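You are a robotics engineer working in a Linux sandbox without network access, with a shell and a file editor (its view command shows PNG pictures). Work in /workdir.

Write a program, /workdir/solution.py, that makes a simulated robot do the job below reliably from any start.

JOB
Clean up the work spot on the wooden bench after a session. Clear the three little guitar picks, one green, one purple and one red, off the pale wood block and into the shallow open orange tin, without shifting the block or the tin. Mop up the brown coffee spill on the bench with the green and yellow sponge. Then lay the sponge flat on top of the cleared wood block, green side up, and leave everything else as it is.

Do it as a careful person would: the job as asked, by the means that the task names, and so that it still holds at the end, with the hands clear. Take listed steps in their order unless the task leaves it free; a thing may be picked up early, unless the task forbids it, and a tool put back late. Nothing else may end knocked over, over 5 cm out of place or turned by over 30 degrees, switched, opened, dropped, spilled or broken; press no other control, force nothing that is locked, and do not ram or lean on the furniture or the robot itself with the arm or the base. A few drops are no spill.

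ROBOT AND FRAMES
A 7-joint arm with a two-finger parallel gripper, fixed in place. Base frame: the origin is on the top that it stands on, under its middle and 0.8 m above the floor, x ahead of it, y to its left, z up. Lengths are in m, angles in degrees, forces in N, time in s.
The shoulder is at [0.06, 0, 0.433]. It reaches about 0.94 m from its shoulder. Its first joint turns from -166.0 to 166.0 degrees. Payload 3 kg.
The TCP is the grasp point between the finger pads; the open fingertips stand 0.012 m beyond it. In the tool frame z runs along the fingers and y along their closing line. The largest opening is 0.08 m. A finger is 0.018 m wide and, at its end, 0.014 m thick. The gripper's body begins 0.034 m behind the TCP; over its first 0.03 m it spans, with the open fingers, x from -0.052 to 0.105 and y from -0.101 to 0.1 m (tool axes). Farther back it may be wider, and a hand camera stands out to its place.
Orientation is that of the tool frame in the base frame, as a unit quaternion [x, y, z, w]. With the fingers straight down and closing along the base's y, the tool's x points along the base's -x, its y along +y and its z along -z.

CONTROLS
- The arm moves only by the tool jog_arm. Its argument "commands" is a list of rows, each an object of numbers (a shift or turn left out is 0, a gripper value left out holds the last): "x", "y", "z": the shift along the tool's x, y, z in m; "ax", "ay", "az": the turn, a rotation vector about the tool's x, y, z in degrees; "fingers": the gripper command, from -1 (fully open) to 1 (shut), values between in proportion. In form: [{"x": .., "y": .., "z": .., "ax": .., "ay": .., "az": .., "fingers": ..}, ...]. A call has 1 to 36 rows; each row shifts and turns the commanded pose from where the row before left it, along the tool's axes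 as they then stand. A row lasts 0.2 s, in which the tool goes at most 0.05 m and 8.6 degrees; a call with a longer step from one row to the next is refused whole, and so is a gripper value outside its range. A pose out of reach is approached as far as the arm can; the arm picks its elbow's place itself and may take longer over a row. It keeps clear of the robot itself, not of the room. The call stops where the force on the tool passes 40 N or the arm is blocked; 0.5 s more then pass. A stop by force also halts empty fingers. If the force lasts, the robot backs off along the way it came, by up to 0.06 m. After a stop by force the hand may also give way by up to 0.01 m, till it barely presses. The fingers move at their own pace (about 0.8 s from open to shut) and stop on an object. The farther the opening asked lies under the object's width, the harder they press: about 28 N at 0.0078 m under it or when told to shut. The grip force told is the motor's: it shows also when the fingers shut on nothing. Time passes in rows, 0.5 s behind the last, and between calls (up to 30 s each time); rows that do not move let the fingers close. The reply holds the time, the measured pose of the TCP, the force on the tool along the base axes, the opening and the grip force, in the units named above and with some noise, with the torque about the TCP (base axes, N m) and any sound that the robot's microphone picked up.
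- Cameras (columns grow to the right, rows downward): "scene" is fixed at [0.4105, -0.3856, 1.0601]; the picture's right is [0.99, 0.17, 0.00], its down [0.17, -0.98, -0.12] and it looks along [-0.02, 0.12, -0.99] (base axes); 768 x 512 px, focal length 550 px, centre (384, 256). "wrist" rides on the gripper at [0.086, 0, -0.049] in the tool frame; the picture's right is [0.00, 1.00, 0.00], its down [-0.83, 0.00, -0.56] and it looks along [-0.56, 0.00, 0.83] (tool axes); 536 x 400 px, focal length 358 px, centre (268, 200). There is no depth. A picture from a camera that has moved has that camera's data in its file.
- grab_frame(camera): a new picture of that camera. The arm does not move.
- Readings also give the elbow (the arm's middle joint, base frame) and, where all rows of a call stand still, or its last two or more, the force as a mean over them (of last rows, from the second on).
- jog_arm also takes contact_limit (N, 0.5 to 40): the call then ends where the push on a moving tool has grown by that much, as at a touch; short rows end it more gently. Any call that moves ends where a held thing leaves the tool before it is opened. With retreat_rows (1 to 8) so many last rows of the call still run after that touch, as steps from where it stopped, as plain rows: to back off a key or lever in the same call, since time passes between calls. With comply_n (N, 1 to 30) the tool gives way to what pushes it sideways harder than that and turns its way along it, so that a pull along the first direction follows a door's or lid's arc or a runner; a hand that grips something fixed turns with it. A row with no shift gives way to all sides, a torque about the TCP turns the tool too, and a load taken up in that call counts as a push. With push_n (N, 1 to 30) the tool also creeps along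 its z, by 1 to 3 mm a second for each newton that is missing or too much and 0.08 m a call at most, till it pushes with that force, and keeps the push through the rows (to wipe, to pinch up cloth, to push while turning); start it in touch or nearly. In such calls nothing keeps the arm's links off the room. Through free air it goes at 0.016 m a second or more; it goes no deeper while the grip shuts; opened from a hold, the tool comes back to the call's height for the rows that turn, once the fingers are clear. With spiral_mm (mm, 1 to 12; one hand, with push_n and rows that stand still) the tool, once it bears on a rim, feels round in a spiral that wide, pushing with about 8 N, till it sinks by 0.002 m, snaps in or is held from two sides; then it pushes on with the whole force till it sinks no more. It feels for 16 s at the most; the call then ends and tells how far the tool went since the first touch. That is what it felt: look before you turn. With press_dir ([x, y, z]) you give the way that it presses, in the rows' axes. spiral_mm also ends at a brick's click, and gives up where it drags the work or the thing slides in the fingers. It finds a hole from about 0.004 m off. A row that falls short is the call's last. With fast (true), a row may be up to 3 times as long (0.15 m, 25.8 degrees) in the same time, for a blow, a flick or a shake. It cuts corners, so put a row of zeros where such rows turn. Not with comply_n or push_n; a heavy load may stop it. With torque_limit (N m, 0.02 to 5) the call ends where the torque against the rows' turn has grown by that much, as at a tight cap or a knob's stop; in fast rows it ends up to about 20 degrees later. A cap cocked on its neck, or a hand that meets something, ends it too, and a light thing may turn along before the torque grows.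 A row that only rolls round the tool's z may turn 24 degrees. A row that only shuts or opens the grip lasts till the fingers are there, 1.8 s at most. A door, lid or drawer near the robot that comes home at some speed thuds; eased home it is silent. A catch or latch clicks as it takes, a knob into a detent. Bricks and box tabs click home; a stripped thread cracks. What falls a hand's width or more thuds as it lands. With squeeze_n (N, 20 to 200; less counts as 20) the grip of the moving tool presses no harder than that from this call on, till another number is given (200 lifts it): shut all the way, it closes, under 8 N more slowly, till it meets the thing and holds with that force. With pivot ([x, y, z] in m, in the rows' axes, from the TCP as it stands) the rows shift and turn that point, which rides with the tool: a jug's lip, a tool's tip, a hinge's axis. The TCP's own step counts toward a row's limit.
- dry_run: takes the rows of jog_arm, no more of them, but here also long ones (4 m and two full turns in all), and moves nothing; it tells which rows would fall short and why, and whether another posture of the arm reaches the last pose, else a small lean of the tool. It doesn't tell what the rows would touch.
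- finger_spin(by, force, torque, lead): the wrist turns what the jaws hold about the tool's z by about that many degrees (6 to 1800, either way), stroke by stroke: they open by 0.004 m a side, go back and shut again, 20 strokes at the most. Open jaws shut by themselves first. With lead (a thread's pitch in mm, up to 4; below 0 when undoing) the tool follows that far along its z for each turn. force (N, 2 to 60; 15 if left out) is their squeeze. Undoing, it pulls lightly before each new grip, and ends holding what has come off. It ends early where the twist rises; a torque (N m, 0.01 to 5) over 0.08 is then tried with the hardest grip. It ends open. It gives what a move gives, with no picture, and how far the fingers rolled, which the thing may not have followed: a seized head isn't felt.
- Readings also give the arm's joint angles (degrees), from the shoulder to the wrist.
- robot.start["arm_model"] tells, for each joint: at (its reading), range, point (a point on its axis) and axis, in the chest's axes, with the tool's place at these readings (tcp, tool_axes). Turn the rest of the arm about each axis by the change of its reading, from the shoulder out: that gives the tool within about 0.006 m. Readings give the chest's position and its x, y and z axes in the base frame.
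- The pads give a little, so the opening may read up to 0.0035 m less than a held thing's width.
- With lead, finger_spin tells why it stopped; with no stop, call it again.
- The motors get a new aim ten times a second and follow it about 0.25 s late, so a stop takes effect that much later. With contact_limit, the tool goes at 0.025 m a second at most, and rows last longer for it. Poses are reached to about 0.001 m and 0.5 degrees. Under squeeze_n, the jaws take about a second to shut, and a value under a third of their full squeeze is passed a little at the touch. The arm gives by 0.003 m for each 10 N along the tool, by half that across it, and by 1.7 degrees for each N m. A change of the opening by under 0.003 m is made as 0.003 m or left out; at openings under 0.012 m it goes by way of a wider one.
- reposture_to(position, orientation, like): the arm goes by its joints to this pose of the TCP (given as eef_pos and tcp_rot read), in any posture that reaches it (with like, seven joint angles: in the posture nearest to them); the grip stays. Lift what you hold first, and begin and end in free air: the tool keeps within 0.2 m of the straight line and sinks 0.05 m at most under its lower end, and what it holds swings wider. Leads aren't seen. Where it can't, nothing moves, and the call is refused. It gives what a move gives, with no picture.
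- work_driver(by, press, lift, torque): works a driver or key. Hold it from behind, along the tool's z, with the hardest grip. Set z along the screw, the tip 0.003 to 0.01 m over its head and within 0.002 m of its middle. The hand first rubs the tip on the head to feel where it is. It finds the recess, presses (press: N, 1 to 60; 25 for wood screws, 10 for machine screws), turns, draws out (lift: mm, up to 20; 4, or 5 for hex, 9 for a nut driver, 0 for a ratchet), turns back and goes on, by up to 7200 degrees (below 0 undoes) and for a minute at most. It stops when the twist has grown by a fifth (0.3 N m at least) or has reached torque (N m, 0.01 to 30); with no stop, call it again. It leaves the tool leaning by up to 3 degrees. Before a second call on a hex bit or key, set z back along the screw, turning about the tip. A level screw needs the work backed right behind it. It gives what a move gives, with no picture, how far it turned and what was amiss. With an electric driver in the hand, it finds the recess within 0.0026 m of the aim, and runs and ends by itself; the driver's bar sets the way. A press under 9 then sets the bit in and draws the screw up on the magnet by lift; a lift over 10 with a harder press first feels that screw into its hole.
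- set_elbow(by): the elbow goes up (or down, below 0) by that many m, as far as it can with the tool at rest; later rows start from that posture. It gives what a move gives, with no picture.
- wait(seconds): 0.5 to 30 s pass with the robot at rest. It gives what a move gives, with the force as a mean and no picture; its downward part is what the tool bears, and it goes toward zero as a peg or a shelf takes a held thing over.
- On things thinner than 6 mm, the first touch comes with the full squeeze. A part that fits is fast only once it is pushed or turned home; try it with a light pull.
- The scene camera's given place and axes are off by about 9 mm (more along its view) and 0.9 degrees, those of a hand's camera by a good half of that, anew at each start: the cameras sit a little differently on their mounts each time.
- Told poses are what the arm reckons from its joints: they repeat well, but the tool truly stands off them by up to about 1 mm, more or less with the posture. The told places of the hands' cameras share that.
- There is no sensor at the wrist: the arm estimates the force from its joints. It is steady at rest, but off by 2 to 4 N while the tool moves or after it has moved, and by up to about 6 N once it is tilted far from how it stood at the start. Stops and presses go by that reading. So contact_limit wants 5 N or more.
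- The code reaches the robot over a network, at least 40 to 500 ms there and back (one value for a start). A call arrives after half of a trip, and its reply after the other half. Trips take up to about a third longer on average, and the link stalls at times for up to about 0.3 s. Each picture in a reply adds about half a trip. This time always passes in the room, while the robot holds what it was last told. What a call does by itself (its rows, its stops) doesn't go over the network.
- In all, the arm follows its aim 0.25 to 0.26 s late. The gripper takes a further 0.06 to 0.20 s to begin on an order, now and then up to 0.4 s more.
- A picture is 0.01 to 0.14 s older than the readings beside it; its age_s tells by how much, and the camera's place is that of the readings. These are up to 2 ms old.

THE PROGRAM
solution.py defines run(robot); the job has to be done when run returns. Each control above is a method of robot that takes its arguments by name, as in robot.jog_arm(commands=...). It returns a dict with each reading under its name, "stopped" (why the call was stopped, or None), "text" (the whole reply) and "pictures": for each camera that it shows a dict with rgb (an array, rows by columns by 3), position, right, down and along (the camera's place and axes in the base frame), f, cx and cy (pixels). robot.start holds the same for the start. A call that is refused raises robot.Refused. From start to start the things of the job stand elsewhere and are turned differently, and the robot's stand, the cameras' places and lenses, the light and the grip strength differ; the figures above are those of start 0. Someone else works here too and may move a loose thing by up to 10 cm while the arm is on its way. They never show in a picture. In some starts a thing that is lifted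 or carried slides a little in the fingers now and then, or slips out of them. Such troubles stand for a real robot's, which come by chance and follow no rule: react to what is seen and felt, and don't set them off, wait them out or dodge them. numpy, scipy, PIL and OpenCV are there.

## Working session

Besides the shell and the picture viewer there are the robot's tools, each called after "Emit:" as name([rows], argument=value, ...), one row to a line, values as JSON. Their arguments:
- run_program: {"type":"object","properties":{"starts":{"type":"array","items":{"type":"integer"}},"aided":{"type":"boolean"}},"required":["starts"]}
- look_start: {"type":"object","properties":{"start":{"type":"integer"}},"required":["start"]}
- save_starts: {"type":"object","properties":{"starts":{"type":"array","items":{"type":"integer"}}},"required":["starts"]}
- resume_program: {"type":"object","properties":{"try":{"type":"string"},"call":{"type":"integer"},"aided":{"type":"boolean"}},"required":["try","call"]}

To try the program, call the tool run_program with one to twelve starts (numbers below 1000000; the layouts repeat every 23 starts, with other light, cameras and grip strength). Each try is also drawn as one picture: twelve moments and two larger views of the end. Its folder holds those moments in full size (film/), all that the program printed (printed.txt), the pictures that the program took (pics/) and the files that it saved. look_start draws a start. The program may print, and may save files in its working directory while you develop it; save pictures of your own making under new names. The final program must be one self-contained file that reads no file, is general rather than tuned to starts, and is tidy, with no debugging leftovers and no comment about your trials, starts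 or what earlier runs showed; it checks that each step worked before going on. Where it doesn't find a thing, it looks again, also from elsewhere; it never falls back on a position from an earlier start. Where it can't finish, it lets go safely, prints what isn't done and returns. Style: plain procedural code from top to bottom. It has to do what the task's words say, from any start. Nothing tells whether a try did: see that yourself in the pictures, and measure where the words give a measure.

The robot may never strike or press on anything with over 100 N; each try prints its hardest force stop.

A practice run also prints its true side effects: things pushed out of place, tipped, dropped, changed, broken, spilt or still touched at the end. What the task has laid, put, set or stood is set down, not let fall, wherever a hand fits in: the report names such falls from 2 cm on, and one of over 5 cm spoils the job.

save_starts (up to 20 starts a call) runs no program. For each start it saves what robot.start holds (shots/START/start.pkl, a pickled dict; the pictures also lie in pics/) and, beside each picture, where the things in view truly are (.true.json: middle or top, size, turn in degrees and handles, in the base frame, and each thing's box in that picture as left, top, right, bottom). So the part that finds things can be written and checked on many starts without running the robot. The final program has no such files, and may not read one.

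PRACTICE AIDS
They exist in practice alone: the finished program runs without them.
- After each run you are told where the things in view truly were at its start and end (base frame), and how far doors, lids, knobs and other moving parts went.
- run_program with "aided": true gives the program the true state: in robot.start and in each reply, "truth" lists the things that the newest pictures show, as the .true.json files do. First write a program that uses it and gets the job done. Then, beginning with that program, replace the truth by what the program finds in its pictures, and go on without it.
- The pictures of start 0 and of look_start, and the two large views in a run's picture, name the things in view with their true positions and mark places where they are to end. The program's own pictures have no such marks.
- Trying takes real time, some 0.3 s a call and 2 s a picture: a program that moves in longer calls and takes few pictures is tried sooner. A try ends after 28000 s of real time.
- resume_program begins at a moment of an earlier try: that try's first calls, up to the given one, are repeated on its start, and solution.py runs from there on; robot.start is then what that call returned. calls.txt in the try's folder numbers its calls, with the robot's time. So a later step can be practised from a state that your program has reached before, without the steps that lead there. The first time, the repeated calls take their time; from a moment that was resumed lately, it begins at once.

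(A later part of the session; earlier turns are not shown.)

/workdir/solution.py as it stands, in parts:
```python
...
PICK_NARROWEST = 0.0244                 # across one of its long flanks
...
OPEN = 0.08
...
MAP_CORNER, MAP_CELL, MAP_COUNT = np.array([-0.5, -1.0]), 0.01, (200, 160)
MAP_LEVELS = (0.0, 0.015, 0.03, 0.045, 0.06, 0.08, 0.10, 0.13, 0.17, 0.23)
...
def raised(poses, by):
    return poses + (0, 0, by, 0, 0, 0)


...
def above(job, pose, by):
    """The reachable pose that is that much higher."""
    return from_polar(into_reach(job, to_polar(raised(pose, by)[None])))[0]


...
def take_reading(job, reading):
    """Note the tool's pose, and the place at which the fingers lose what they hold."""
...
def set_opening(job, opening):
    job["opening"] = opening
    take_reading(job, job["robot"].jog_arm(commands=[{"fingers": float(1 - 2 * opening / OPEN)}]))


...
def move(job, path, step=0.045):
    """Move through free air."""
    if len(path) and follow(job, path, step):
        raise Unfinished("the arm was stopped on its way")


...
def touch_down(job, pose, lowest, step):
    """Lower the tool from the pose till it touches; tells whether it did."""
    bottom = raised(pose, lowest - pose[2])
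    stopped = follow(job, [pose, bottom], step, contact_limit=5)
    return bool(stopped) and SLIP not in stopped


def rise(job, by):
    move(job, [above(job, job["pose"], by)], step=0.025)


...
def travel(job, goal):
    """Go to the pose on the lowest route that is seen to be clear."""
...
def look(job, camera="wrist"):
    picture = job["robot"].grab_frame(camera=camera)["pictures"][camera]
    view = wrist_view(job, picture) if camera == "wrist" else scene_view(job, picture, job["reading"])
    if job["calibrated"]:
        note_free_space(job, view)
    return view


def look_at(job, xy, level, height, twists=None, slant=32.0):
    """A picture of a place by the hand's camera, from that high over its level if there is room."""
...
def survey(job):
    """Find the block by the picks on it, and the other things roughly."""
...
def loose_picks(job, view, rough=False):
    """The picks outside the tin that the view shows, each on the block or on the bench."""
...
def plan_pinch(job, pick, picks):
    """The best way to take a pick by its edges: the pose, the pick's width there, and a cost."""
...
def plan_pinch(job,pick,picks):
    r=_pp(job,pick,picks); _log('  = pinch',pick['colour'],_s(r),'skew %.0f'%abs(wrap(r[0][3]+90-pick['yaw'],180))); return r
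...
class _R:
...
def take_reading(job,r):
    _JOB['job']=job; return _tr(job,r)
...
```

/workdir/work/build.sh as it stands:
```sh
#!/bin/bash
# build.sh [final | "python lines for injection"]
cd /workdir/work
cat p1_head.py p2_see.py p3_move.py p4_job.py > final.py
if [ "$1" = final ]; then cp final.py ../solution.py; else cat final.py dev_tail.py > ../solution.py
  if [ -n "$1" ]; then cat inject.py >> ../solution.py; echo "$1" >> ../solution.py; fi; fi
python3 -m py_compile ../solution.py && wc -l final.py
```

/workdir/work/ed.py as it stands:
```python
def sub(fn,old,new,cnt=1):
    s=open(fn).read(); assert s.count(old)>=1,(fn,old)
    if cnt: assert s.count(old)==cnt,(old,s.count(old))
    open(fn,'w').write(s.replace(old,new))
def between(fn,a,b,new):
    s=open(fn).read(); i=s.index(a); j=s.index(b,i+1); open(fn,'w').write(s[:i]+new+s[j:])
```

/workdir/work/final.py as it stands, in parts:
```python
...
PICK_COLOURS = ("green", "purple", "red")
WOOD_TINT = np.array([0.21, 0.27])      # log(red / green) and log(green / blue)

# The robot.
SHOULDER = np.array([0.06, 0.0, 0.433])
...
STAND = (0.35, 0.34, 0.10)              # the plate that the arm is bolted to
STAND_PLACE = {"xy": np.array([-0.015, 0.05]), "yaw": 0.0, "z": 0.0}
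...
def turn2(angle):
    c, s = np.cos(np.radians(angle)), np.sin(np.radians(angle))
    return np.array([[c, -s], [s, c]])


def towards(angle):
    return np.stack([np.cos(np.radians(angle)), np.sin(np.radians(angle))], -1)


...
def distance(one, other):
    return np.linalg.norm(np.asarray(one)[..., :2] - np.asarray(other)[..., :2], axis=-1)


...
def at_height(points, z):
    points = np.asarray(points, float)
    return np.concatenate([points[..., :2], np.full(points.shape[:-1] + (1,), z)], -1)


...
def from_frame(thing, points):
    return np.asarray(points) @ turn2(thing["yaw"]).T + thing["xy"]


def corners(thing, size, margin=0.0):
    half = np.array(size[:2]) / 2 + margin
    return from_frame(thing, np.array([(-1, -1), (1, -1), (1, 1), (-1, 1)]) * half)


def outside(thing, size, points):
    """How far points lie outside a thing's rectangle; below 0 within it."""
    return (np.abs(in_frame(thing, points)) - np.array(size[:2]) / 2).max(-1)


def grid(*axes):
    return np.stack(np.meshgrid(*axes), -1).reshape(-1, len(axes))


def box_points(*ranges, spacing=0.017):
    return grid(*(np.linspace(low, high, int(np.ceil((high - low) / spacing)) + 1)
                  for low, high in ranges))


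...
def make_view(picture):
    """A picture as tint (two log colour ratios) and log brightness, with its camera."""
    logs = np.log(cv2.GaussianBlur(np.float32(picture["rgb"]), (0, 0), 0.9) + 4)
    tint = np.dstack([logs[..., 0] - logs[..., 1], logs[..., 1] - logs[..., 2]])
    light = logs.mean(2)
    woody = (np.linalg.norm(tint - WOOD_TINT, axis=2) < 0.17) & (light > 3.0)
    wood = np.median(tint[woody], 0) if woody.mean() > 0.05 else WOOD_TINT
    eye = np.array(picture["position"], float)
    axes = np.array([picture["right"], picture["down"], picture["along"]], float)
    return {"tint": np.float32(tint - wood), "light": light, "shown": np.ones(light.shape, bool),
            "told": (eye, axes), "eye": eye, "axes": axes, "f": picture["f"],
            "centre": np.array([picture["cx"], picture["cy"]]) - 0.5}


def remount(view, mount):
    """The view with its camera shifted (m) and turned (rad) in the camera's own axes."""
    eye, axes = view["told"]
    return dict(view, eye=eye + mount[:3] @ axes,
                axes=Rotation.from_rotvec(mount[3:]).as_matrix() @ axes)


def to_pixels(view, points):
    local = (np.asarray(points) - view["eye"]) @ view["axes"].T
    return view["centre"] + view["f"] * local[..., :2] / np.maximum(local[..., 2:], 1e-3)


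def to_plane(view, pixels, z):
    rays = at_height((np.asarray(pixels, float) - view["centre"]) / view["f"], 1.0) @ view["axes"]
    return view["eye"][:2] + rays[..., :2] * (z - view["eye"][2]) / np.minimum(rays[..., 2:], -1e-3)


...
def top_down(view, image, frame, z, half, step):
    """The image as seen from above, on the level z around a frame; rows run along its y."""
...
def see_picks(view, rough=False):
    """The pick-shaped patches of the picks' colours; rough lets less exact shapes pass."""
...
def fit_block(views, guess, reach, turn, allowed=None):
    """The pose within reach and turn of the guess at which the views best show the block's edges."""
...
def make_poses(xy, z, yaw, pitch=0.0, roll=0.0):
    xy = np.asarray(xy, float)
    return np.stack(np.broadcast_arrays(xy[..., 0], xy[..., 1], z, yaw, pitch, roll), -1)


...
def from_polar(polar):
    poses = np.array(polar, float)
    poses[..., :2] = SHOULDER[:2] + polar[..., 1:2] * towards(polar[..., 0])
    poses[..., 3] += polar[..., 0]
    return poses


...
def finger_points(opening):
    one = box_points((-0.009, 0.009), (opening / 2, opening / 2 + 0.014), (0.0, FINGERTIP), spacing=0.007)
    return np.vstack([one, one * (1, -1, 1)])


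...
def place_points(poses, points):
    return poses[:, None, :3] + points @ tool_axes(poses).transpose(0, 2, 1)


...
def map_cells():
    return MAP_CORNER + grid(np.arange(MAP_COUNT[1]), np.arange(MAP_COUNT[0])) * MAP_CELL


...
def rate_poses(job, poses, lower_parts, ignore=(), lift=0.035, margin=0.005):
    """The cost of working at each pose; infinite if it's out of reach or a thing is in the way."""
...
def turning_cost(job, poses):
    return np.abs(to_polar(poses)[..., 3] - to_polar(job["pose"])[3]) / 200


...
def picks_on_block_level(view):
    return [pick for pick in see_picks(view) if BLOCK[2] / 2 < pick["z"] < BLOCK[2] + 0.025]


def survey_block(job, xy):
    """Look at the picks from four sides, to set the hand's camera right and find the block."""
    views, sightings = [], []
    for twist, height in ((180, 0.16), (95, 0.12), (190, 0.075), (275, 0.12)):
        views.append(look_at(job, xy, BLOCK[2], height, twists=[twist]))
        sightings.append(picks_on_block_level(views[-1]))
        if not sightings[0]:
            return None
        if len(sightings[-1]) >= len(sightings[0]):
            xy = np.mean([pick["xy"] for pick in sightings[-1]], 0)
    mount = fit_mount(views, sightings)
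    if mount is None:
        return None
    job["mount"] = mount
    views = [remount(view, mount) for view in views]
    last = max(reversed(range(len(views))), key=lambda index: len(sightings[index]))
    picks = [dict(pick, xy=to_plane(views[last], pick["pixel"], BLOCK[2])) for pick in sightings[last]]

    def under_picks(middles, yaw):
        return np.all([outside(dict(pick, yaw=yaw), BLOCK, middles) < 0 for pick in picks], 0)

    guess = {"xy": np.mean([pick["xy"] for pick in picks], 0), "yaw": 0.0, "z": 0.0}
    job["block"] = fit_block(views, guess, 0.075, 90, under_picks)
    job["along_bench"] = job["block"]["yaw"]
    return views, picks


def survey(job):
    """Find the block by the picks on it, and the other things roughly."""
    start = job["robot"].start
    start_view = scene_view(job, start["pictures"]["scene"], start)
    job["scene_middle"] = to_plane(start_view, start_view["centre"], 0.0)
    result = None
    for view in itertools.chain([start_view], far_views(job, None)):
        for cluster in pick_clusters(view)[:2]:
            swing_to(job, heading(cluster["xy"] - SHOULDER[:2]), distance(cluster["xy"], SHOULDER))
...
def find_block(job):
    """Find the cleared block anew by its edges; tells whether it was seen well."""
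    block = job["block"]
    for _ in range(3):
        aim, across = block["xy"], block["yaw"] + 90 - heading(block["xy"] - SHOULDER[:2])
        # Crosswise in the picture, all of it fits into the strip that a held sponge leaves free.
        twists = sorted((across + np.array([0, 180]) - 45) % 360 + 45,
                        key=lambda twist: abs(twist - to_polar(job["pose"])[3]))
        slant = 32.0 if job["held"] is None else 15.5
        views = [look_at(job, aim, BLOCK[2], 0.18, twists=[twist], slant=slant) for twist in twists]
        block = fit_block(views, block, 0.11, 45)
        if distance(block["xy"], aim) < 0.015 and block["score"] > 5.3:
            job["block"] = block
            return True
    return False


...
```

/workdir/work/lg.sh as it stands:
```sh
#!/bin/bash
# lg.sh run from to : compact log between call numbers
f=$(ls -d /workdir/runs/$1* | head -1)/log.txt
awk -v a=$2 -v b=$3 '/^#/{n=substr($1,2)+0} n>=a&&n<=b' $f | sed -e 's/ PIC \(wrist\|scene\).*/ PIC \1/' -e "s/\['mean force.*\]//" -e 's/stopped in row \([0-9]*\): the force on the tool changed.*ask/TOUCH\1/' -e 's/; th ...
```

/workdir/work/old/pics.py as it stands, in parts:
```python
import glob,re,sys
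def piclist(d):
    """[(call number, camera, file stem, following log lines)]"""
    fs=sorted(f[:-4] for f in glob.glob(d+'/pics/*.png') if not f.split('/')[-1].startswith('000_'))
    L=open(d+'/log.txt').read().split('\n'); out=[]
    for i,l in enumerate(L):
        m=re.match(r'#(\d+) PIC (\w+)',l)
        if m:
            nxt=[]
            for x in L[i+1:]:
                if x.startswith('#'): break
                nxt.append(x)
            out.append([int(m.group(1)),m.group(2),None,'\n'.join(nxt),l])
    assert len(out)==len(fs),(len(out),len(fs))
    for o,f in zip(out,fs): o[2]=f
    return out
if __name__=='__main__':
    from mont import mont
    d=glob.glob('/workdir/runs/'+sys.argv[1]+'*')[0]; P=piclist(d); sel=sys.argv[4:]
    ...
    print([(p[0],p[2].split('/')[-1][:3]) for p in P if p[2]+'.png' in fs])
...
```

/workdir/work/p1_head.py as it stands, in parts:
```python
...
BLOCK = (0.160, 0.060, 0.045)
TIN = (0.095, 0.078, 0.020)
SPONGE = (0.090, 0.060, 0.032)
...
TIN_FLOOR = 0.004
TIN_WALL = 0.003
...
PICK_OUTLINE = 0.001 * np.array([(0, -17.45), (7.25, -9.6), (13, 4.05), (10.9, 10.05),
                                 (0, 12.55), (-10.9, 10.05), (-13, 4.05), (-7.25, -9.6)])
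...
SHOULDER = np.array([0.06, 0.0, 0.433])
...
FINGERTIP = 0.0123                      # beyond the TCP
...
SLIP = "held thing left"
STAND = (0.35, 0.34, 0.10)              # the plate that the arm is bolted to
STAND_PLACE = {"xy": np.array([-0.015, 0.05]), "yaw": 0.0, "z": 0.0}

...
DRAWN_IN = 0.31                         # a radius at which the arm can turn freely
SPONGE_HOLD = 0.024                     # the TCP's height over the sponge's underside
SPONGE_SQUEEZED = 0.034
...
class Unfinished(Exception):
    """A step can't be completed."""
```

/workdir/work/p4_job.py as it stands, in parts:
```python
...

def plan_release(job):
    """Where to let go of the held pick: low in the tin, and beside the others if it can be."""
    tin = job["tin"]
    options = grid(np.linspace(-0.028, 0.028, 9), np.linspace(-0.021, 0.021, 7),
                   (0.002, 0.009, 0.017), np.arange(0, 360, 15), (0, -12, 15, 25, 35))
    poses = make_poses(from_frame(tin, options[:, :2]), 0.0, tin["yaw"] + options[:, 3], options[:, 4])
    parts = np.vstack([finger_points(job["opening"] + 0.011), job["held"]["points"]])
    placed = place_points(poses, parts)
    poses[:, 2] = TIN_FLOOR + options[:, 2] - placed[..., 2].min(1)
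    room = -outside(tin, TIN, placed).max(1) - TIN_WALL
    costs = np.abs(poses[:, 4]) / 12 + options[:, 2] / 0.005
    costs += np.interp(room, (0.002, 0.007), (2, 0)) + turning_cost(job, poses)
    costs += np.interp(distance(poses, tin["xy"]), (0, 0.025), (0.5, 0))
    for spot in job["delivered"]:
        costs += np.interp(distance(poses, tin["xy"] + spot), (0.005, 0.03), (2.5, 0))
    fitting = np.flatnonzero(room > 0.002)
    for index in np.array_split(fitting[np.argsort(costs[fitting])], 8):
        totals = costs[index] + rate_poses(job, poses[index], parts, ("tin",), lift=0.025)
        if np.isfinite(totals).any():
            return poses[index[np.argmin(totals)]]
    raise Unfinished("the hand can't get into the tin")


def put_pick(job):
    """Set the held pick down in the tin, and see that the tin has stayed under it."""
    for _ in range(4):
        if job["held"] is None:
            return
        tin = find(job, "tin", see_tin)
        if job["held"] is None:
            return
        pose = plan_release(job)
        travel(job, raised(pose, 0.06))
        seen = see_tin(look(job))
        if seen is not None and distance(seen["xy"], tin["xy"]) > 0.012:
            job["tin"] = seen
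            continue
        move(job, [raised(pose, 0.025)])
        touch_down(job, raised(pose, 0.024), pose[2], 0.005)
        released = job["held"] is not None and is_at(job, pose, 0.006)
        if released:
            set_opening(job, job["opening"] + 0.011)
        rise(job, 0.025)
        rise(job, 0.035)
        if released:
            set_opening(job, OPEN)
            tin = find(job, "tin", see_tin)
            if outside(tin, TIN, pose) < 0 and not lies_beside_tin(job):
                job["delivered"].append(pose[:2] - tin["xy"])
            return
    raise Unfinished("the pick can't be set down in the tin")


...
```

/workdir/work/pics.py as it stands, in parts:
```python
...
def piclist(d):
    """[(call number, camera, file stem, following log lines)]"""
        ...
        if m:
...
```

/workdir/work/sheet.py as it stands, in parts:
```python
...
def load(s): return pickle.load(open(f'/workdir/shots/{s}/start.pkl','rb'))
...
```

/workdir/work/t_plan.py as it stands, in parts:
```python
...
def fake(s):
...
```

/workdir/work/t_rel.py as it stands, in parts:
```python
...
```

View /workdir/work/o.png

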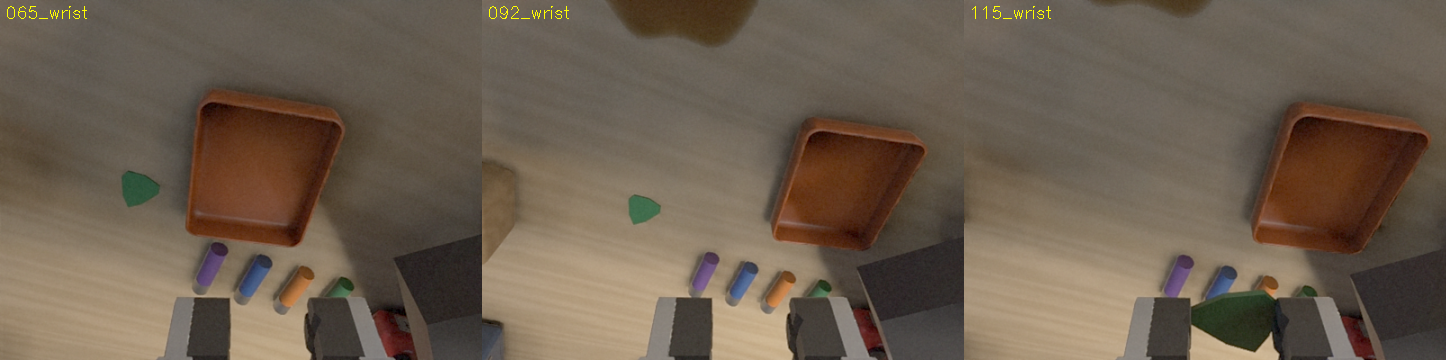

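```bash
cd /workdir/work; cat > t_plate.py <<'E'
import pickle,sys,json
exec(open('final.py').read())
from PIL import Image
from pics import piclist
def loadview(stem,mount):
    j=json.load(open(stem+'.json')); j['rgb']=np.array(Image.open(stem+'.png').convert('RGB')); return remount(make_view(j),mount),j['rgb']
d='../runs/019_start26'; job=pickle.load(open(d+'/job.pkl','rb'))
out=[]
for n,px in(('065',(439,287)),('092',(417,298)),('115',(431,306))):
    v,rgb=loadview(d+'/pics/%s_wrist'%n,job['mount']); print(n,np.round(v['eye'],3),[np.round(to_plane(v,px,z),3).tolist() for z in(0,.03,.05,.07,.1)])
v,rgb=loadview(d+'/pics/000_scene',np.zeros(6)); v['eye']=v['eye']+job['scene_shift']
for z in (.0,.1):
    im=top_down(v,rgb,{'xy':np.array([0.,.05]),'yaw':0},z,.3,.001); im=np.uint8(np.clip(255*(im/255)**.5,0,255))[...,::-1].copy()
    c=(corners(STAND_PLACE,STAND)-(0,.05))*1000+300; cv2.polylines(im,[np.int32(c)],True,(0,255,0)); out.append(im[::-1])
cv2.imwrite('o.png',np.hstack(out))
E
python3 t_plate.py
```

```text
065 [0.283 0.234 0.175] [[0.057, 0.201], [0.096, 0.206], [0.122, 0.21], [0.148, 0.214], [0.187, 0.22]]
092 [0.314 0.221 0.194] [[0.053, 0.211], [0.094, 0.212], [0.12, 0.213], [0.147, 0.215], [0.187, 0.216]]
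115 [0.295 0.225 0.174] [[0.048, 0.207], [0.091, 0.21], [0.119, 0.212], [0.147, 0.214], [0.19, 0.217]]
```

View /workdir/work/o.png

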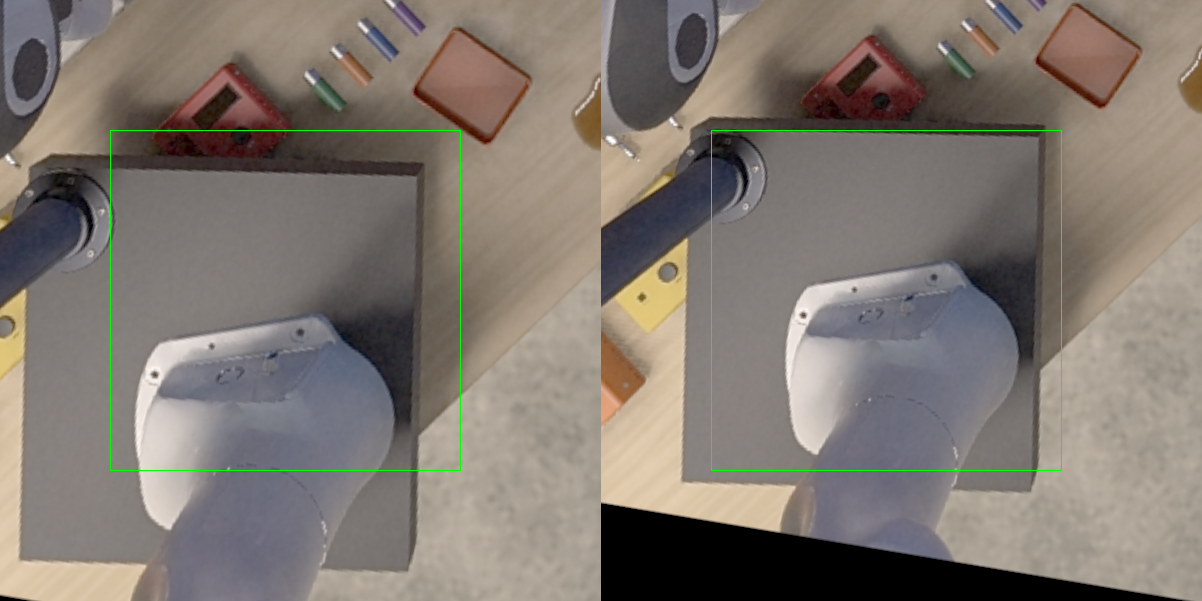

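```bash
cd /workdir/work; cat > t_plate2.py <<'E'
import pickle,sys,json,glob
exec(open('final.py').read())
from PIL import Image
def cam(stem,mount):
    j=json.load(open(stem+'.json')); return remount({'told':(np.array(j['position']),np.array([j['right'],j['down'],j['along']])),'f':j['f'],'centre':np.array([j['cx'],j['cy']])-.5},mount)
tiles=[]
for d in sorted(glob.glob('../runs/01[5-9]*')):
    job=pickle.load(open(d+'/job.pkl','rb')); best=None
    for f in glob.glob(d+'/pics/*wrist.png'):
        v=cam(f[:-4],job['mount'])
        for c in((.147,.214),(.147,-.142),(.147,.05)):
            p=to_pixels(v,np.array([*c,.085])); dist=np.linalg.norm(v['eye']-(*c,.085))+(c[1]==.05)*.2
            if 30<p[0]<505 and 30<p[1]<290 and (best is None or dist<best[0]): best=(dist,f,v,p)
    if best and best[0]<.6:
        _,f,v,p=best; im=np.array(Image.open(f).convert('RGB'))[...,::-1]; im=np.uint8(255*(im/255)**.55).copy()
        for z in(.07,.1):
            P=np.array([(.147,y,z) for y in np.linspace(-.142,.214,37)]+[(x,y,z) for x in np.linspace(.147,0,16) for y in(.214,-.142)])
            for q in to_pixels(v,P):
                if np.abs(q).max()<2000: cv2.circle(im,tuple(map(int,q)),1,(0,255,0),-1)
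        im=np.pad(im,((100,100),(100,100),(0,0))); x,y=np.int32(p); t=im[y:y+200,x:x+200].copy(); cv2.putText(t,d[8:],(2,12),0,.45,(0,255,255)); tiles.append(t)
tiles=tiles[:14]
while len(tiles)%7: tiles.append(tiles[0]*0)
cv2.imwrite('o.png',np.vstack([np.hstack(tiles[i:i+7]) for i in range(0,len(tiles),7)]))
E
python3 t_plate2.py
```

```text
(no output)
```

View /workdir/work/o.png

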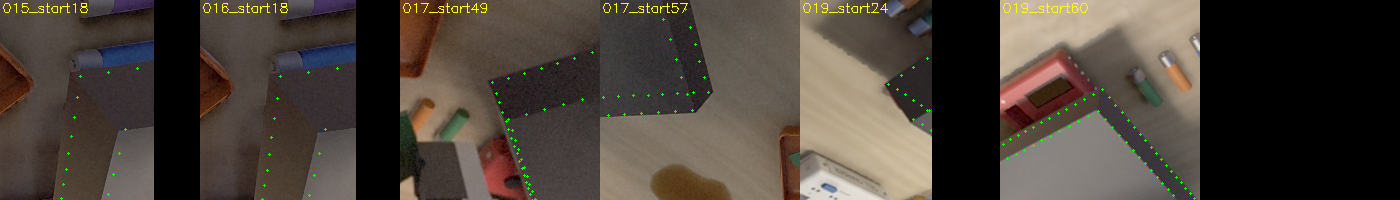

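```bash
cd /workdir/work; python3 - <<'E'
from ed import *
sub('p1_head.py','STAND = (0.35, 0.34, 0.10)              #','STAND = (0.358, 0.358, 0.10)            #')
sub('p1_head.py','np.array([-0.015, 0.05])','np.array([-0.031, 0.036])')
E
./build.sh; python3 t_rel.py
```

```text
1514 final.py
[0.1559841  0.20468979] 145.77285887657723
0.005 0.002 9336 1905 1 [(55, 0)] [[64.106, 0.247, 0.024, 165.894, 55.0, 0.0]]
0.005 0.017 32674 5398 26 [(-35, 12), (45, -12), (45, 0), (55, -12), (55, 0)] [[57.596, 0.244, 0.04, 152.404, 45.0, -12.0], [57.596, 0.244, 0.039, 152.404, 55.0, -12.0]]
0.005 0.03 46628 8461 136 [(-35, -12), (-35, 0), (-35, 12), (-25, -12), (-25, 12), (25, -12), (25, 0), (25, 12), (35, -12), (35, 0), (35, 12), (45, -12), (45, 0), (45, 12), (55, -12), (55, 0), (55, 12)] [[57.596, 0.244, 0.054, 312.404, -25.0, 12.0], [57.596, 0.244, 0.054, 322.404, -35.0, 12.0]]
0.005 0.044 46628 7121 379 [(-35, -12), (-35, 0), (-35, 12), (-25, -12), (-25, 0), (-25, 12), (-12, -12), (-12, 12), (0, 12), (15, -12), (15, 0), (15, 12), (25, -12), (25, 0), (25, 12), (35, -12), (35, 0), (35, 12), (45, -12), (45, 0), (45, 12), (55, -12), (55, 0), (55, 12)] [[57.596, 0.244, 0.068, 302.404, -12.0, 12.0], [57.596, 0.244, 0.068, 312.404, -12.0, 12.0]]
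0.002 0.002 9336 1905 10 [(55, -12), (55, 0), (55, 12)] [[62.492, 0.246, 0.024, 157.508, 55.0, -12.0], [62.492, 0.246, 0.024, 167.508, 55.0, 0.0]]
0.002 0.017 32674 5398 118 [(-35, -12), (-35, 0), (-35, 12), (35, -12), (35, 0), (35, 12), (45, -12), (45, 0), (45, 12), (55, -12), (55, 0), (55, 12)] [[57.596, 0.244, 0.041, 332.404, -35.0, 12.0], [57.596, 0.244, 0.04, 342.404, -35.0, 0.0]]
0.002 0.03 46628 8461 446 [(-35, -12), (-35, 0), (-35, 12), (-25, -12), (-25, 0), (-25, 12), (-12, -12), (-12, 12), (15, -12), (15, 12), (25, -12), (25, 0), (25, 12), (35, -12), (35, 0), (35, 12), (45, -12), (45, 0), (45, 12), (55, -12), (55, 0), (55, 12)] [[57.596, 0.244, 0.054, 312.404, -25.0, 12.0], [57.596, 0.244, 0.054, 322.404, -25.0, 12.0]]
0.002 0.044 46628 7121 913 [(-35, -12), (-35, 0), (-35, 12), (-25, -12), (-25, 0), (-25, 12), (-12, -12), (-12, 0), (-12, 12), (0, -12), (0, 12), (15, -12), (15, 0), (15, 12), (25, -12), (25, 0), (25, 12), (35, -12), (35, 0), (35, 12), (45, -12), (45, 0), (45, 12), (55, -12), (55, 0), (55, 12)] [[57.596, 0.244, 0.068, 302.404, -12.0, 12.0], [57.596, 0.244, 0.068, 312.404, -12.0, 12.0]]
```

```bash
cd /workdir/work; python3 - <<'E'
from ed import *
between('p4_job.py','def plan_release','def put_pick','''def plan_release(job):
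    """Where to let go of the held pick: low in the tin, and beside the others if it can be."""
    tin = job["tin"]
    parts = np.vstack([job["held"]["points"], finger_points(job["opening"] + 0.011)])
    for falls, pitches, rolls in (PLAIN_RELEASES, CRAMPED_RELEASES):
        along, across, fall, turn, pitch, roll = grid(
            np.linspace(-0.028, 0.028, 9), np.linspace(-0.021, 0.021, 7), falls,
            np.arange(0, 360, 15), pitches, rolls).T
        places = from_frame(tin, np.column_stack([along, across]))
        poses = make_poses(places, 0.0, tin["yaw"] + turn, pitch, roll)
        placed = place_points(poses, parts)
        poses[:, 2] = TIN_FLOOR + fall - placed[..., 2].min(1)
        # The pick has to be within the walls, and so have the fingers where they pass the rim.
        bound = placed[..., 2] + poses[:, 2:3] < TIN[2] + 0.004
        bound[:, :len(PICK_OUTLINE)] = True
        room = np.where(bound, -outside(tin, TIN, placed), 1).min(1) - TIN_WALL
        costs = np.abs(pitch) / 12 + np.abs(roll) / 8 + fall / 0.005 + turning_cost(job, poses)
        costs += np.interp(room, (0.002, 0.007), (2, 0))
        costs += np.interp(distance(poses, tin["xy"]), (0, 0.025), (0.5, 0))
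        for spot in job["delivered"]:
            costs += np.interp(distance(poses, tin["xy"] + spot), (0.005, 0.03), (2.5, 0))
        fitting = np.flatnonzero(room > 0.002)
        for index in np.array_split(fitting[np.argsort(costs[fitting])], 8):
            totals = costs[index] + rate_poses(job, poses[index], parts, ("tin",), lift=0.025)
            if np.isfinite(totals).any():
                return poses[index[np.argmin(totals)]]
    raise Unfinished("the hand can't get into the tin")


''')
sub('p1_head.py','''SPONGE_HOLD = 0.024 ''','''# Heights over the tin's floor, pitches and rolls at which a pick may be let go.
PLAIN_RELEASES = ((0.002, 0.009, 0.017), (0, -12, 15, 25, 35), (0,))
CRAMPED_RELEASES = ((0.009, 0.017, 0.026, 0.034), (-35, -25, 15, 30, 45), (0, -12, 12))
SPONGE_HOLD = 0.024 ''')
E
./build.sh; cat > t_tin.py <<'E'
from t_plan import *
from multiprocessing import Pool
def f(s):
    rng=np.random.default_rng(s)
    job,picks=fake(s); job['delivered']=[]; job['left_at']=None; job['pose']=from_polar(np.array([0,.4,.2,200,0.,0])); o=[]
    if not job['tin']: return ''
    t0=job['tin']; job['held']={'points':at_height(PICK_OUTLINE@turn2(67).T,FINGERTIP)}; job['opening']=.021; H=job['heights'].copy()
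    while len(o)<7:
        t=dict(t0,xy=t0['xy']+towards(rng.uniform(0,360))*rng.uniform(.04,.1)); pts=from_frame(t,box_points((-.048,.048),(-.039,.039)))
        if min(outside(job[k],S,pts).min() for k,S in(('block',BLOCK),('sponge',SPONGE)))<.005: continue
        job['tin']=t; job['heights']=H.copy(); job['heights'][outside(t0,TIN,map_cells())<.03]=0
        try: p=plan_release(job); r='z%.0fp%.0fr%.0f'%(p[2]*1000,p[4],p[5])
        except Unfinished: r='NO(r%.2f,pl%.0f)'%(distance(t['xy'],SHOULDER),1000*outside(STAND_PLACE,STAND,t['xy']))
        o.append(r)
    return '%2d '%s+' '.join(o)
for x in Pool(4).map(f,range(23)): print(x)
E
time OMP_NUM_THREADS=1 python3 t_tin.py
```

```text
1523 final.py
 0 z18p0r0 z18p0r0 z18p0r0 z18p0r0 z18p0r0 z18p0r0 z18p0r0
 1 z18p0r0 z18p0r0 z21p-12r0 z18p0r0 z18p0r0 z18p0r0 z18p0r0
 2 z18p0r0 z18p0r0 z18p0r0 z18p0r0 z18p0r0 z18p0r0 z18p0r0
 3 z18p0r0 z18p0r0 z18p0r0 z18p0r0 z31p35r0 z18p0r0 z18p0r0
 4 z18p0r0 z18p0r0 z18p0r0 z18p0r0 z18p0r0 z18p0r0 z18p0r0
 5 z21p15r0 z58p-35r12 z18p0r0 z39p35r0 z18p0r0 z31p45r0 z39p45r0
 6 z18p0r0 z18p0r0 z18p0r0 z18p0r0 z18p0r0 z18p0r0 z18p0r0
 7 z18p0r0 z18p0r0 z18p0r0 z18p0r0 z18p0r0 z18p0r0 z18p0r0
 8 z18p0r0 z21p-12r0 z18p0r0 z18p0r0 z18p0r0 z18p0r0 z21p-12r0
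 9 z18p0r0 z21p15r0 z18p0r0 z18p0r0 z18p0r0 z18p0r0 z18p0r0
10 z18p0r0 z18p0r0 z18p0r0 z18p0r0 z18p0r0 z18p0r0 z18p0r0
11 z18p0r0 z18p0r0 z18p0r0 z18p0r0 z18p0r0 z18p0r0 z18p0r0
12 z18p0r0 z18p0r0 z18p0r0 z18p0r0 z18p0r0 z18p0r0 z18p0r0
13 z18p0r0 z18p0r0 z18p0r0 z18p0r0 z18p0r0 z18p0r0 z18p0r0
14 z18p0r0 z18p0r0 z18p0r0 z18p0r0 z18p0r0 z18p0r0 z18p0r0
15 z18p0r0 z18p0r0 z18p0r0 z18p0r0 z18p0r0 z18p0r0 z18p0r0
16 z18p0r0 z18p0r0 z18p0r0 z18p0r0 z18p0r0 z18p0r0 z18p0r0
17 z18p0r0 z18p0r0 z18p0r0 z18p0r0 z18p0r0 z18p0r0 z21p-12r0
18 z18p0r0 z18p0r0 z18p0r0 z39p45r0 z18p0r0 z18p0r0 z21p-12r0
19 z21p-12r0 z18p0r0 z18p0r0 z18p0r0 z18p0r0 z21p-12r0 z21p15r0

21 z18p0r0 z21p-12r0 z18p0r0 z21p-12r0 z18p0r0 z18p0r0 z18p0r0
22 z18p0r0 z18p0r0 z18p0r0 z18p0r0 z18p0r0 z18p0r0 z18p0r0
real	0m33.470s
user	0m59.377s
sys	0m5.666s
```

```bash
cd /workdir/work; cat > exp_drag.py <<'E'

def run(robot):
    robot=_R(robot)
    job = {"robot": robot, "opening": OPEN, "held": None, "left_at": None,
           "calibrated": False, "mount": np.zeros(6), "scene_shift": np.zeros(3),
           "heights": np.full(MAP_COUNT[0] * MAP_COUNT[1], MAP_LEVELS[-1]), "along_bench": None,
           "block": None, "tin": None, "sponge": None, "spill": None,
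           "delivered": [], "failed": []}
    take_reading(job, robot.start); survey(job)
    picks=loose_picks(job, look_at(job, job["block"]["xy"], BLOCK[2], 0.12)); home=job['pose'].copy()
    me=max(picks,key=lambda p:-plan_pinch(job,p,picks)[2]); out=open('exp.txt','w')
    def ref():
        travel(job,home); ps=loose_picks(job,look(job)); o=sorted([p for p in ps if distance(p['xy'],me['xy'])>.015],key=lambda p:p['xy'][0])
        return np.mean([p['xy'] for p in o],0), ps
    r0,picks=ref()
    for rep in range(4):
      for lift,clear in ((0,.007),(.0003,.007),(.0006,.007),(0,.005)):
        me=min(picks,key=lambda p:distance(p['xy'],me['xy'])); pose,width,_=plan_pinch(job,me,picks)
        travel(job,above(job,pose,.05)); picks=loose_picks(job,look(job)); me=min(picks,key=lambda p:distance(p['xy'],me['xy'])); pose,width,_=plan_pinch(job,me,picks)
        set_opening(job,width+clear); move(job,[raised(pose,.007)],step=.015)
        touch_down(job,raised(pose,.006),pose[2]-.005,.001); z0=job['pose'][2]; roll=job['pose'][5]
        job['opening']=o=(width if width>.026 else PICK_NARROWEST)-.0034
        take_reading(job,robot.jog_arm(commands=([{'z':-lift}] if lift else [])+[{'fingers':float(1-2*o/OPEN)}])); g=job['reading']['gripper_force']; z1=job['pose'][2]
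        set_opening(job,width+.002+(0 if g>2 else .005)) if False else None
        rise(job,.012); g2=job['reading']['gripper_force']
        move(job,[raised(pose,.0015)],step=.004); set_opening(job,width+.007); rise(job,.03); set_opening(job,OPEN)
        r1,picks=ref(); out.write('lift %.1f clear %.0f z %.1f>%.1f roll %.2f g %.0f %.0f drag %s\n'%(lift*1000,clear*1000,z0*1000,z1*1000,roll,g,g2,np.round((r1-r0)@turn2(pose[3])*1000,1))); out.flush(); r0=r1
E
./build.sh; cat exp_drag.py >> ../solution.py
```

```text
1523 final.py
```

Emit:
run_program(starts=[36,50])

```text
start 36: the program ran to its end; ended at 353 s after 268 calls; force stops 0; side effects: none; picture: runs/020_start36/film.png
truly, at the start (base frame, m): guitar pick middle [0.39, 0.128, 0.046], turned 0.0 degrees; orange pick tin middle [0.286, 0.252, 0.01], turned -179.0 degrees; guitar pick middle [0.44, 0.128, 0.046], turned 0.0 degrees; guitar pick middle [0.49, 0.115, 0.046], turned -91.0 degrees; sponge middle [0.546, -0.077, 0.016]; wood block middle [0.44, 0.13, 0.023], turned 0.0 degrees; egg shaker middle [0.63, 0.15, 0.02], turned 30.0 degrees; metronome release switch middle [0.72, 0.229, 0.036], turned to -7.0 degrees (shut -7.0, open 7.0); backup drive erase key middle [0.485, 0.332, 0.053], slid to -0.0 (shut 0.0, open 0.002); backup drive copy key middle [0.415, 0.332, 0.053], slid to -0.0 (shut 0.0, open 0.002); rechargeable cell middle [0.203, 0.16, 0.006], turned 0.0 degrees; metronome pendulum middle [0.72, 0.26, 0.047], turned to -0.0 degrees (shut -32.0, open 32.0)
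truly, at the end (base frame, m): guitar pick middle [0.391, 0.129, 0.046], turned 0.0 degrees; orange pick tin middle [0.286, 0.252, 0.01], turned -179.0 degrees; guitar pick middle [0.432, 0.123, 0.046], turned 10.0 degrees; guitar pick middle [0.492, 0.115, 0.046], turned -91.0 degrees; sponge middle [0.546, -0.077, 0.016]; wood block middle [0.442, 0.131, 0.023], turned 0.0 degrees; egg shaker middle [0.63, 0.15, 0.02], turned 30.0 degrees; backup drive copy key middle [0.415, 0.332, 0.053], slid to -0.0 (shut 0.0, open 0.002); backup drive erase key middle [0.485, 0.332, 0.053], slid to -0.0 (shut 0.0, open 0.002); rechargeable cell middle [0.203, 0.16, 0.006], turned 0.0 degrees; backup drive middle [0.45, 0.39, 0.025], turned 0.0 degrees; rechargeable cell middle [0.167, 0.16, 0.006], turned 0.0 degrees; rechargeable cell middle [0.131, 0.16, 0.006], turned 0.0 degrees; mug middle [0.19, 0.45, 0.048], turned 40.0 degrees
truly, parts that move: metronome release switch turns from -7 (shut) to 7 (open) degrees: -7 at the start, -7 to -7 on the way, -7 at the end; backup drive erase key slides from 0 (shut) to 2 (open) mm: -0 at the start, -0 to -0 on the way, -0 at the end; backup drive copy key slides from 0 (shut) to 2 (open) mm: -0 at the start, -0 to -0 on the way, -0 at the end; metronome pendulum turns from -32 (shut) to 32 (open) degrees: -0 at the start, -0 to -0 on the way, -0 at the end

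start 50: the program crashed; ended at 41 s after 28 calls; force stops 0; side effects: none; picture: runs/020_start50/film.png
truly, at the start (base frame, m): guitar pick middle [0.463, 0.138, 0.046], turned 117.0 degrees; orange pick tin middle [0.21, 0.308, 0.01], turned 153.0 degrees; guitar pick middle [0.49, 0.128, 0.046], turned 0.0 degrees; guitar pick middle [0.427, 0.142, 0.046], turned -59.0 degrees; sponge middle [0.654, -0.057, 0.016]; wood block middle [0.49, 0.13, 0.023], turned 0.0 degrees; backup drive copy key middle [0.415, 0.332, 0.053], slid to -0.0 (shut 0.0, open 0.002); backup drive erase key middle [0.485, 0.332, 0.053], slid to -0.0 (shut 0.0, open 0.002); backup drive middle [0.45, 0.39, 0.025], turned 0.0 degrees; backup drive plug middle [0.52, 0.629, 0.15], turned 0.0 degrees; backup drive cord middle [0.492, 0.573, 0.034]; rechargeable cell middle [0.253, 0.161, 0.006], turned 0.0 degrees; rechargeable cell middle [0.217, 0.161, 0.006], turned 0.0 degrees; rechargeable cell middle [0.181, 0.161, 0.006], turned 0.0 degrees; rechargeable cell middle [0.145, 0.161, 0.006], turned 0.0 degrees
truly, at the end (base frame, m): guitar pick middle [0.463, 0.138, 0.046], turned 117.0 degrees; orange pick tin middle [0.21, 0.308, 0.01], turned 153.0 degrees; guitar pick middle [0.49, 0.128, 0.046], turned 0.0 degrees; guitar pick middle [0.427, 0.142, 0.046], turned -59.0 degrees; sponge middle [0.654, -0.057, 0.016]; wood block middle [0.49, 0.13, 0.023], turned 0.0 degrees; backup drive erase key middle [0.485, 0.332, 0.053], slid to -0.0 (shut 0.0, open 0.002); backup drive copy key middle [0.415, 0.332, 0.053], slid to -0.0 (shut 0.0, open 0.002); backup drive middle [0.45, 0.39, 0.025], turned 0.0 degrees; rechargeable cell middle [0.253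, 0.161, 0.006], turned 0.0 degrees; egg shaker middle [0.68, 0.15, 0.02], turned 30.0 degrees; rechargeable cell middle [0.217, 0.161, 0.006], turned 0.0 degrees; rechargeable cell middle [0.181, 0.161, 0.006], turned 0.0 degrees; mug middle [0.19, 0.45, 0.048], turned 40.0 degrees; backup drive cord middle [0.492, 0.573, 0.034]
truly, parts that move: backup drive copy key slides from 0 (shut) to 2 (open) mm: -0 at the start, -0 to -0 on the way, -0 at the end; backup drive erase key slides from 0 (shut) to 2 (open) mm: -0 at the start, -0 to -0 on the way, -0 at the end; metronome pendulum turns from -32 (shut) to 32 (open) degrees: -0 at the start, -0 to -0 on the way, -0 at the end; metronome release switch turns from -7 (shut) to 7 (open) degrees: -7 at the start, -7 to -7 on the way, -7 at the end
Traceback (most recent call last):
  File "solution.py", line 1592, in run
    me=max(picks,key=lambda p:-plan_pinch(job,p,picks)[2]); out=open('exp.txt','w')
ValueError: max() iterable argument is empty
```

```bash
cd /workdir/runs; for d in 020_*; do echo $d; sort $d/exp.txt; done
```

```text
020_start36
lift 0.0 clear 5 z 57.3>57.3 roll -0.02 g 8 8 drag [-0.2 -0.2]
lift 0.0 clear 5 z 57.3>57.3 roll -0.10 g 8 8 drag [-0.   0.8]
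lift 0.0 clear 5 z 57.3>57.3 roll 0.00 g 8 8 drag [-0.1  1.1]
lift 0.0 clear 5 z 57.3>57.3 roll 0.10 g 8 8 drag [ 0.1 -0.4]
lift 0.0 clear 7 z 57.2>57.2 roll 0.10 g 8 8 drag [-0.3 -0.3]
lift 0.0 clear 7 z 57.3>57.3 roll 0.00 g 8 8 drag [-0.2 -0.1]
lift 0.0 clear 7 z 57.4>57.4 roll 0.25 g 8 8 drag [ 0.1 -0.5]
lift 0.0 clear 7 z 57.5>57.6 roll -0.02 g 8 9 drag [0.2 0. ]
lift 0.3 clear 7 z 57.3>57.4 roll -0.14 g 8 0 drag [0.1 0.1]
lift 0.3 clear 7 z 57.3>57.5 roll 0.03 g 8 8 drag [0.1 0.2]
lift 0.3 clear 7 z 57.4>57.4 roll 0.26 g 8 8 drag [ 0.4 -0. ]
lift 0.3 clear 7 z 57.5>57.5 roll 0.18 g 8 8 drag [-0.3 -0.2]
lift 0.6 clear 7 z 57.2>57.6 roll 0.10 g 9 8 drag [-0.1  0.2]
lift 0.6 clear 7 z 57.2>58.4 roll -0.06 g 8 7 drag [0.1 1.1]
lift 0.6 clear 7 z 57.3>57.5 roll 0.12 g 8 8 drag [ 0.4 -0.2]
lift 0.6 clear 7 z 57.5>57.5 roll 0.06 g 8 8 drag [-0.2 -0.4]
020_start50sort: cannot read: 020_start50/exp.txt: No such file or directory
```

```bash
cd /workdir/work; ./lg.sh 020_start50 0 30 330 | grep -v repo | tail -22; python3 pics.py 020_start50 3 0.9 block_level loose
```

```text
#13 PIC wrist
  = picks_on_block_level  -> [{yaw:300.9,z:0.04777,mf:0.1633,colour:red,on_wood:True,xy:[0.4365,0.137]},{yaw:359.3,z:0.04988,mf:0.1809,colour:purple,on_wood:True,xy:[0.4995,0.1237]},{yaw:116.4,z:0.04389,mf:0.2061,colour:green,on_wood:True,xy:[0.4681,0.1302]}]
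#14 3  t18.3 [0.4575,0.1633,0.2804] y115 p-0 F [0.0,-0.6,-2.0] op 0.08 g 0.1 q [20,-5,2,150,0,35,88]   
#18 4  t24.7 [0.4765,0.1336,0.1214] y208 p-0 F [0.1,-3.6,-0.2] op 0.08 g 0.0 q [17,23,0,147,-1,10,-9]   
#19 PIC wrist
  = picks_on_block_level  -> [{yaw:116.8,z:0.04858,mf:0.1125,colour:green,on_wood:True,xy:[0.4673,0.1462]},{yaw:301.3,z:0.05102,mf:0.1132,colour:red,on_wood:True,xy:[0.435,0.153]},{yaw:-0.1247,z:0.0533,mf:0.1702,colour:purple,on_wood:True,xy:[0.499,0.1395]}]
#20 4  t26.9 [0.476,0.1337,0.2794] y208 p-0 F [0.9,-0.7,-2.1] op 0.08 g 0.0 q [17,-4,1,149,0,35,-10]   
#24 3  t32.8 [0.4762,0.1278,0.1651] y-65 p0 F [0.1,-0.2,-0.1] op 0.08 g 0.0 q [19,15,-2,149,1,16,-99]   
#25 PIC wrist
  = picks_on_block_level  -> [{yaw:360.2,z:0.05022,mf:0.1553,colour:purple,on_wood:True,xy:[0.4834,0.1373]},{yaw:116.8,z:0.04457,mf:0.1849,colour:green,on_wood:True,xy:[0.4521,0.1438]},{yaw:300.8,z:0.04619,mf:0.2205,colour:red,on_wood:True,xy:[0.4206,0.1504]},{yaw:138.8,z:0.05526,mf:0.6898,colour:green,on_wood:False,xy:[0.3994,0
  = fit_mount  -> [-0.0015,-0.0091,0.0033,0.0085,0.0143,0.0017]
  = fit_block  -> {xy:[0.4476,0.19],yaw:0,z:0,score:-1}
#26 PIC scene
  = see_tin  -> {xy:[0.2055,0.3123],yaw:64.21,z:0,mf:1.465}
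  = see_sponge  -> {xy:[0.6577,-0.0596],yaw:12.15,z:0,mf:0.495}
  = see_spill  -> {xy:[0.2961,-0.0506],yaw:46.64,length:0.08476,z:0}
  = see_tin  -> {xy:[0.2069,0.3159],yaw:64.9,z:0,mf:1.86}
  = see_sponge  -> {xy:[0.6552,-0.0498],yaw:11.92,z:0.045,mf:0.467}
  = see_spill  -> {xy:[0.2967,-0.0512],yaw:51.92,length:0.0869,z:0}
  = survey  -> None
#28 PIC wrist
  = loose_picks  -> []
[(7, '008'), (13, '015'), (19, '023'), (25, '030'), (28, '033')]
```

View /workdir/work/o.png

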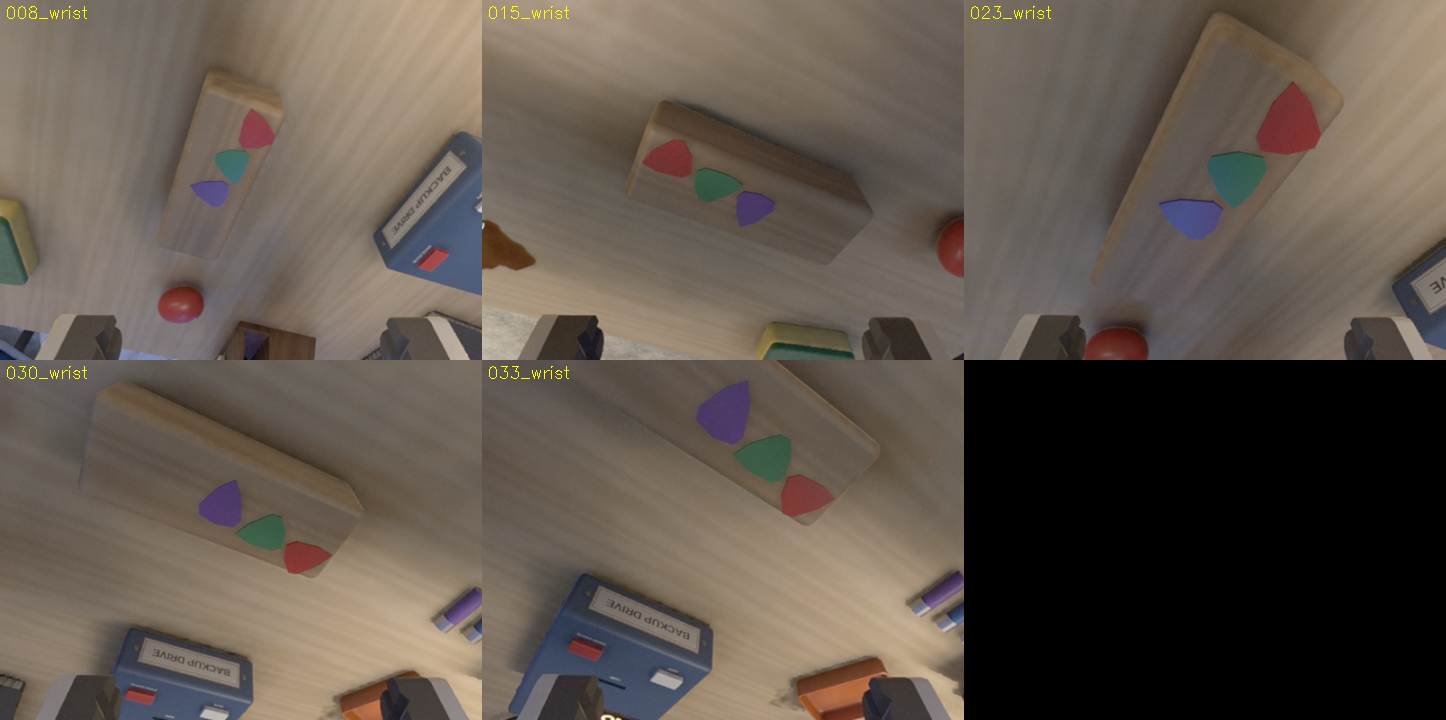

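```bash
cd /workdir/work; python3 - <<'E'
from ed import *
sub('p4_job.py','''    return [pick for pick in see_picks(view) if BLOCK[2] / 2 < pick["z"] < BLOCK[2] + 0.025]
''','''    return [pick for pick in see_picks(view)
            if pick["on_wood"] and BLOCK[2] / 2 < pick["z"] < BLOCK[2] + 0.025]
''')
between('p4_job.py','''    job["mount"] = mount
''','def survey(job)','''    views = [remount(view, mount) for view in views]
    seen = [dict(pick, xy=to_plane(view, pick["pixel"], BLOCK[2]))
            for view, sighting in zip(views, sightings) for pick in sighting]
    picks = [pick for pick in seen
             if sum(distance(pick["xy"], other["xy"]) < 0.004 for other in seen) > 1]

    def under_picks(middles, yaw):
        return np.all([outside(dict(pick, yaw=yaw), BLOCK, middles) < 0 for pick in picks], 0)

    guess = {"xy": np.mean([pick["xy"] for pick in picks], 0), "yaw": 0.0, "z": 0.0}
    block = fit_block(views, guess, 0.075, 90, under_picks)
    if block["score"] < CLEAR_EDGES:
        return None
    job.update(mount=mount, block=block, along_bench=block["yaw"])
    return views, picks


''')
sub('p4_job.py','block["score"] > 5.3','block["score"] > CLEAR_EDGES')
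sub('p1_head.py','''and log(green / blue)
''','''and log(green / blue)
CLEAR_EDGES = 5.3                       # the least score of edges that are taken for the block
''')
E
./build.sh; python3 - <<'E'
from pics import *
import pickle,json,cv2,numpy as np
exec(open('final.py').read())
from PIL import Image
def loadview(stem,mount):
    j=json.load(open(stem+'.json')); j['rgb']=np.array(Image.open(stem+'.png').convert('RGB')); return remount(make_view(j),mount),j['rgb']
d='../runs/019_start60'; job=pickle.load(open(d+'/job.pkl','rb')); P=[p for p in piclist(d) if 150<p[0]<185]
T=[]
for p in P:
    v,rgb=loadview(p[2],job['mount']); im=top_down(v,rgb,job['tin'],.005,.05,.0004); T.append(np.uint8(im)[...,::-1]); print(p[0],[(q['colour'],round(q['misfit'],2)) for q in see_picks(v,True)])
cv2.imwrite('o.png',np.hstack(T[:6]))
E
```

```text
1528 final.py
156 []
160 [('green', np.float64(1.29)), ('purple', np.float64(1.48))]
164 []
173 []
177 []
182 []
```

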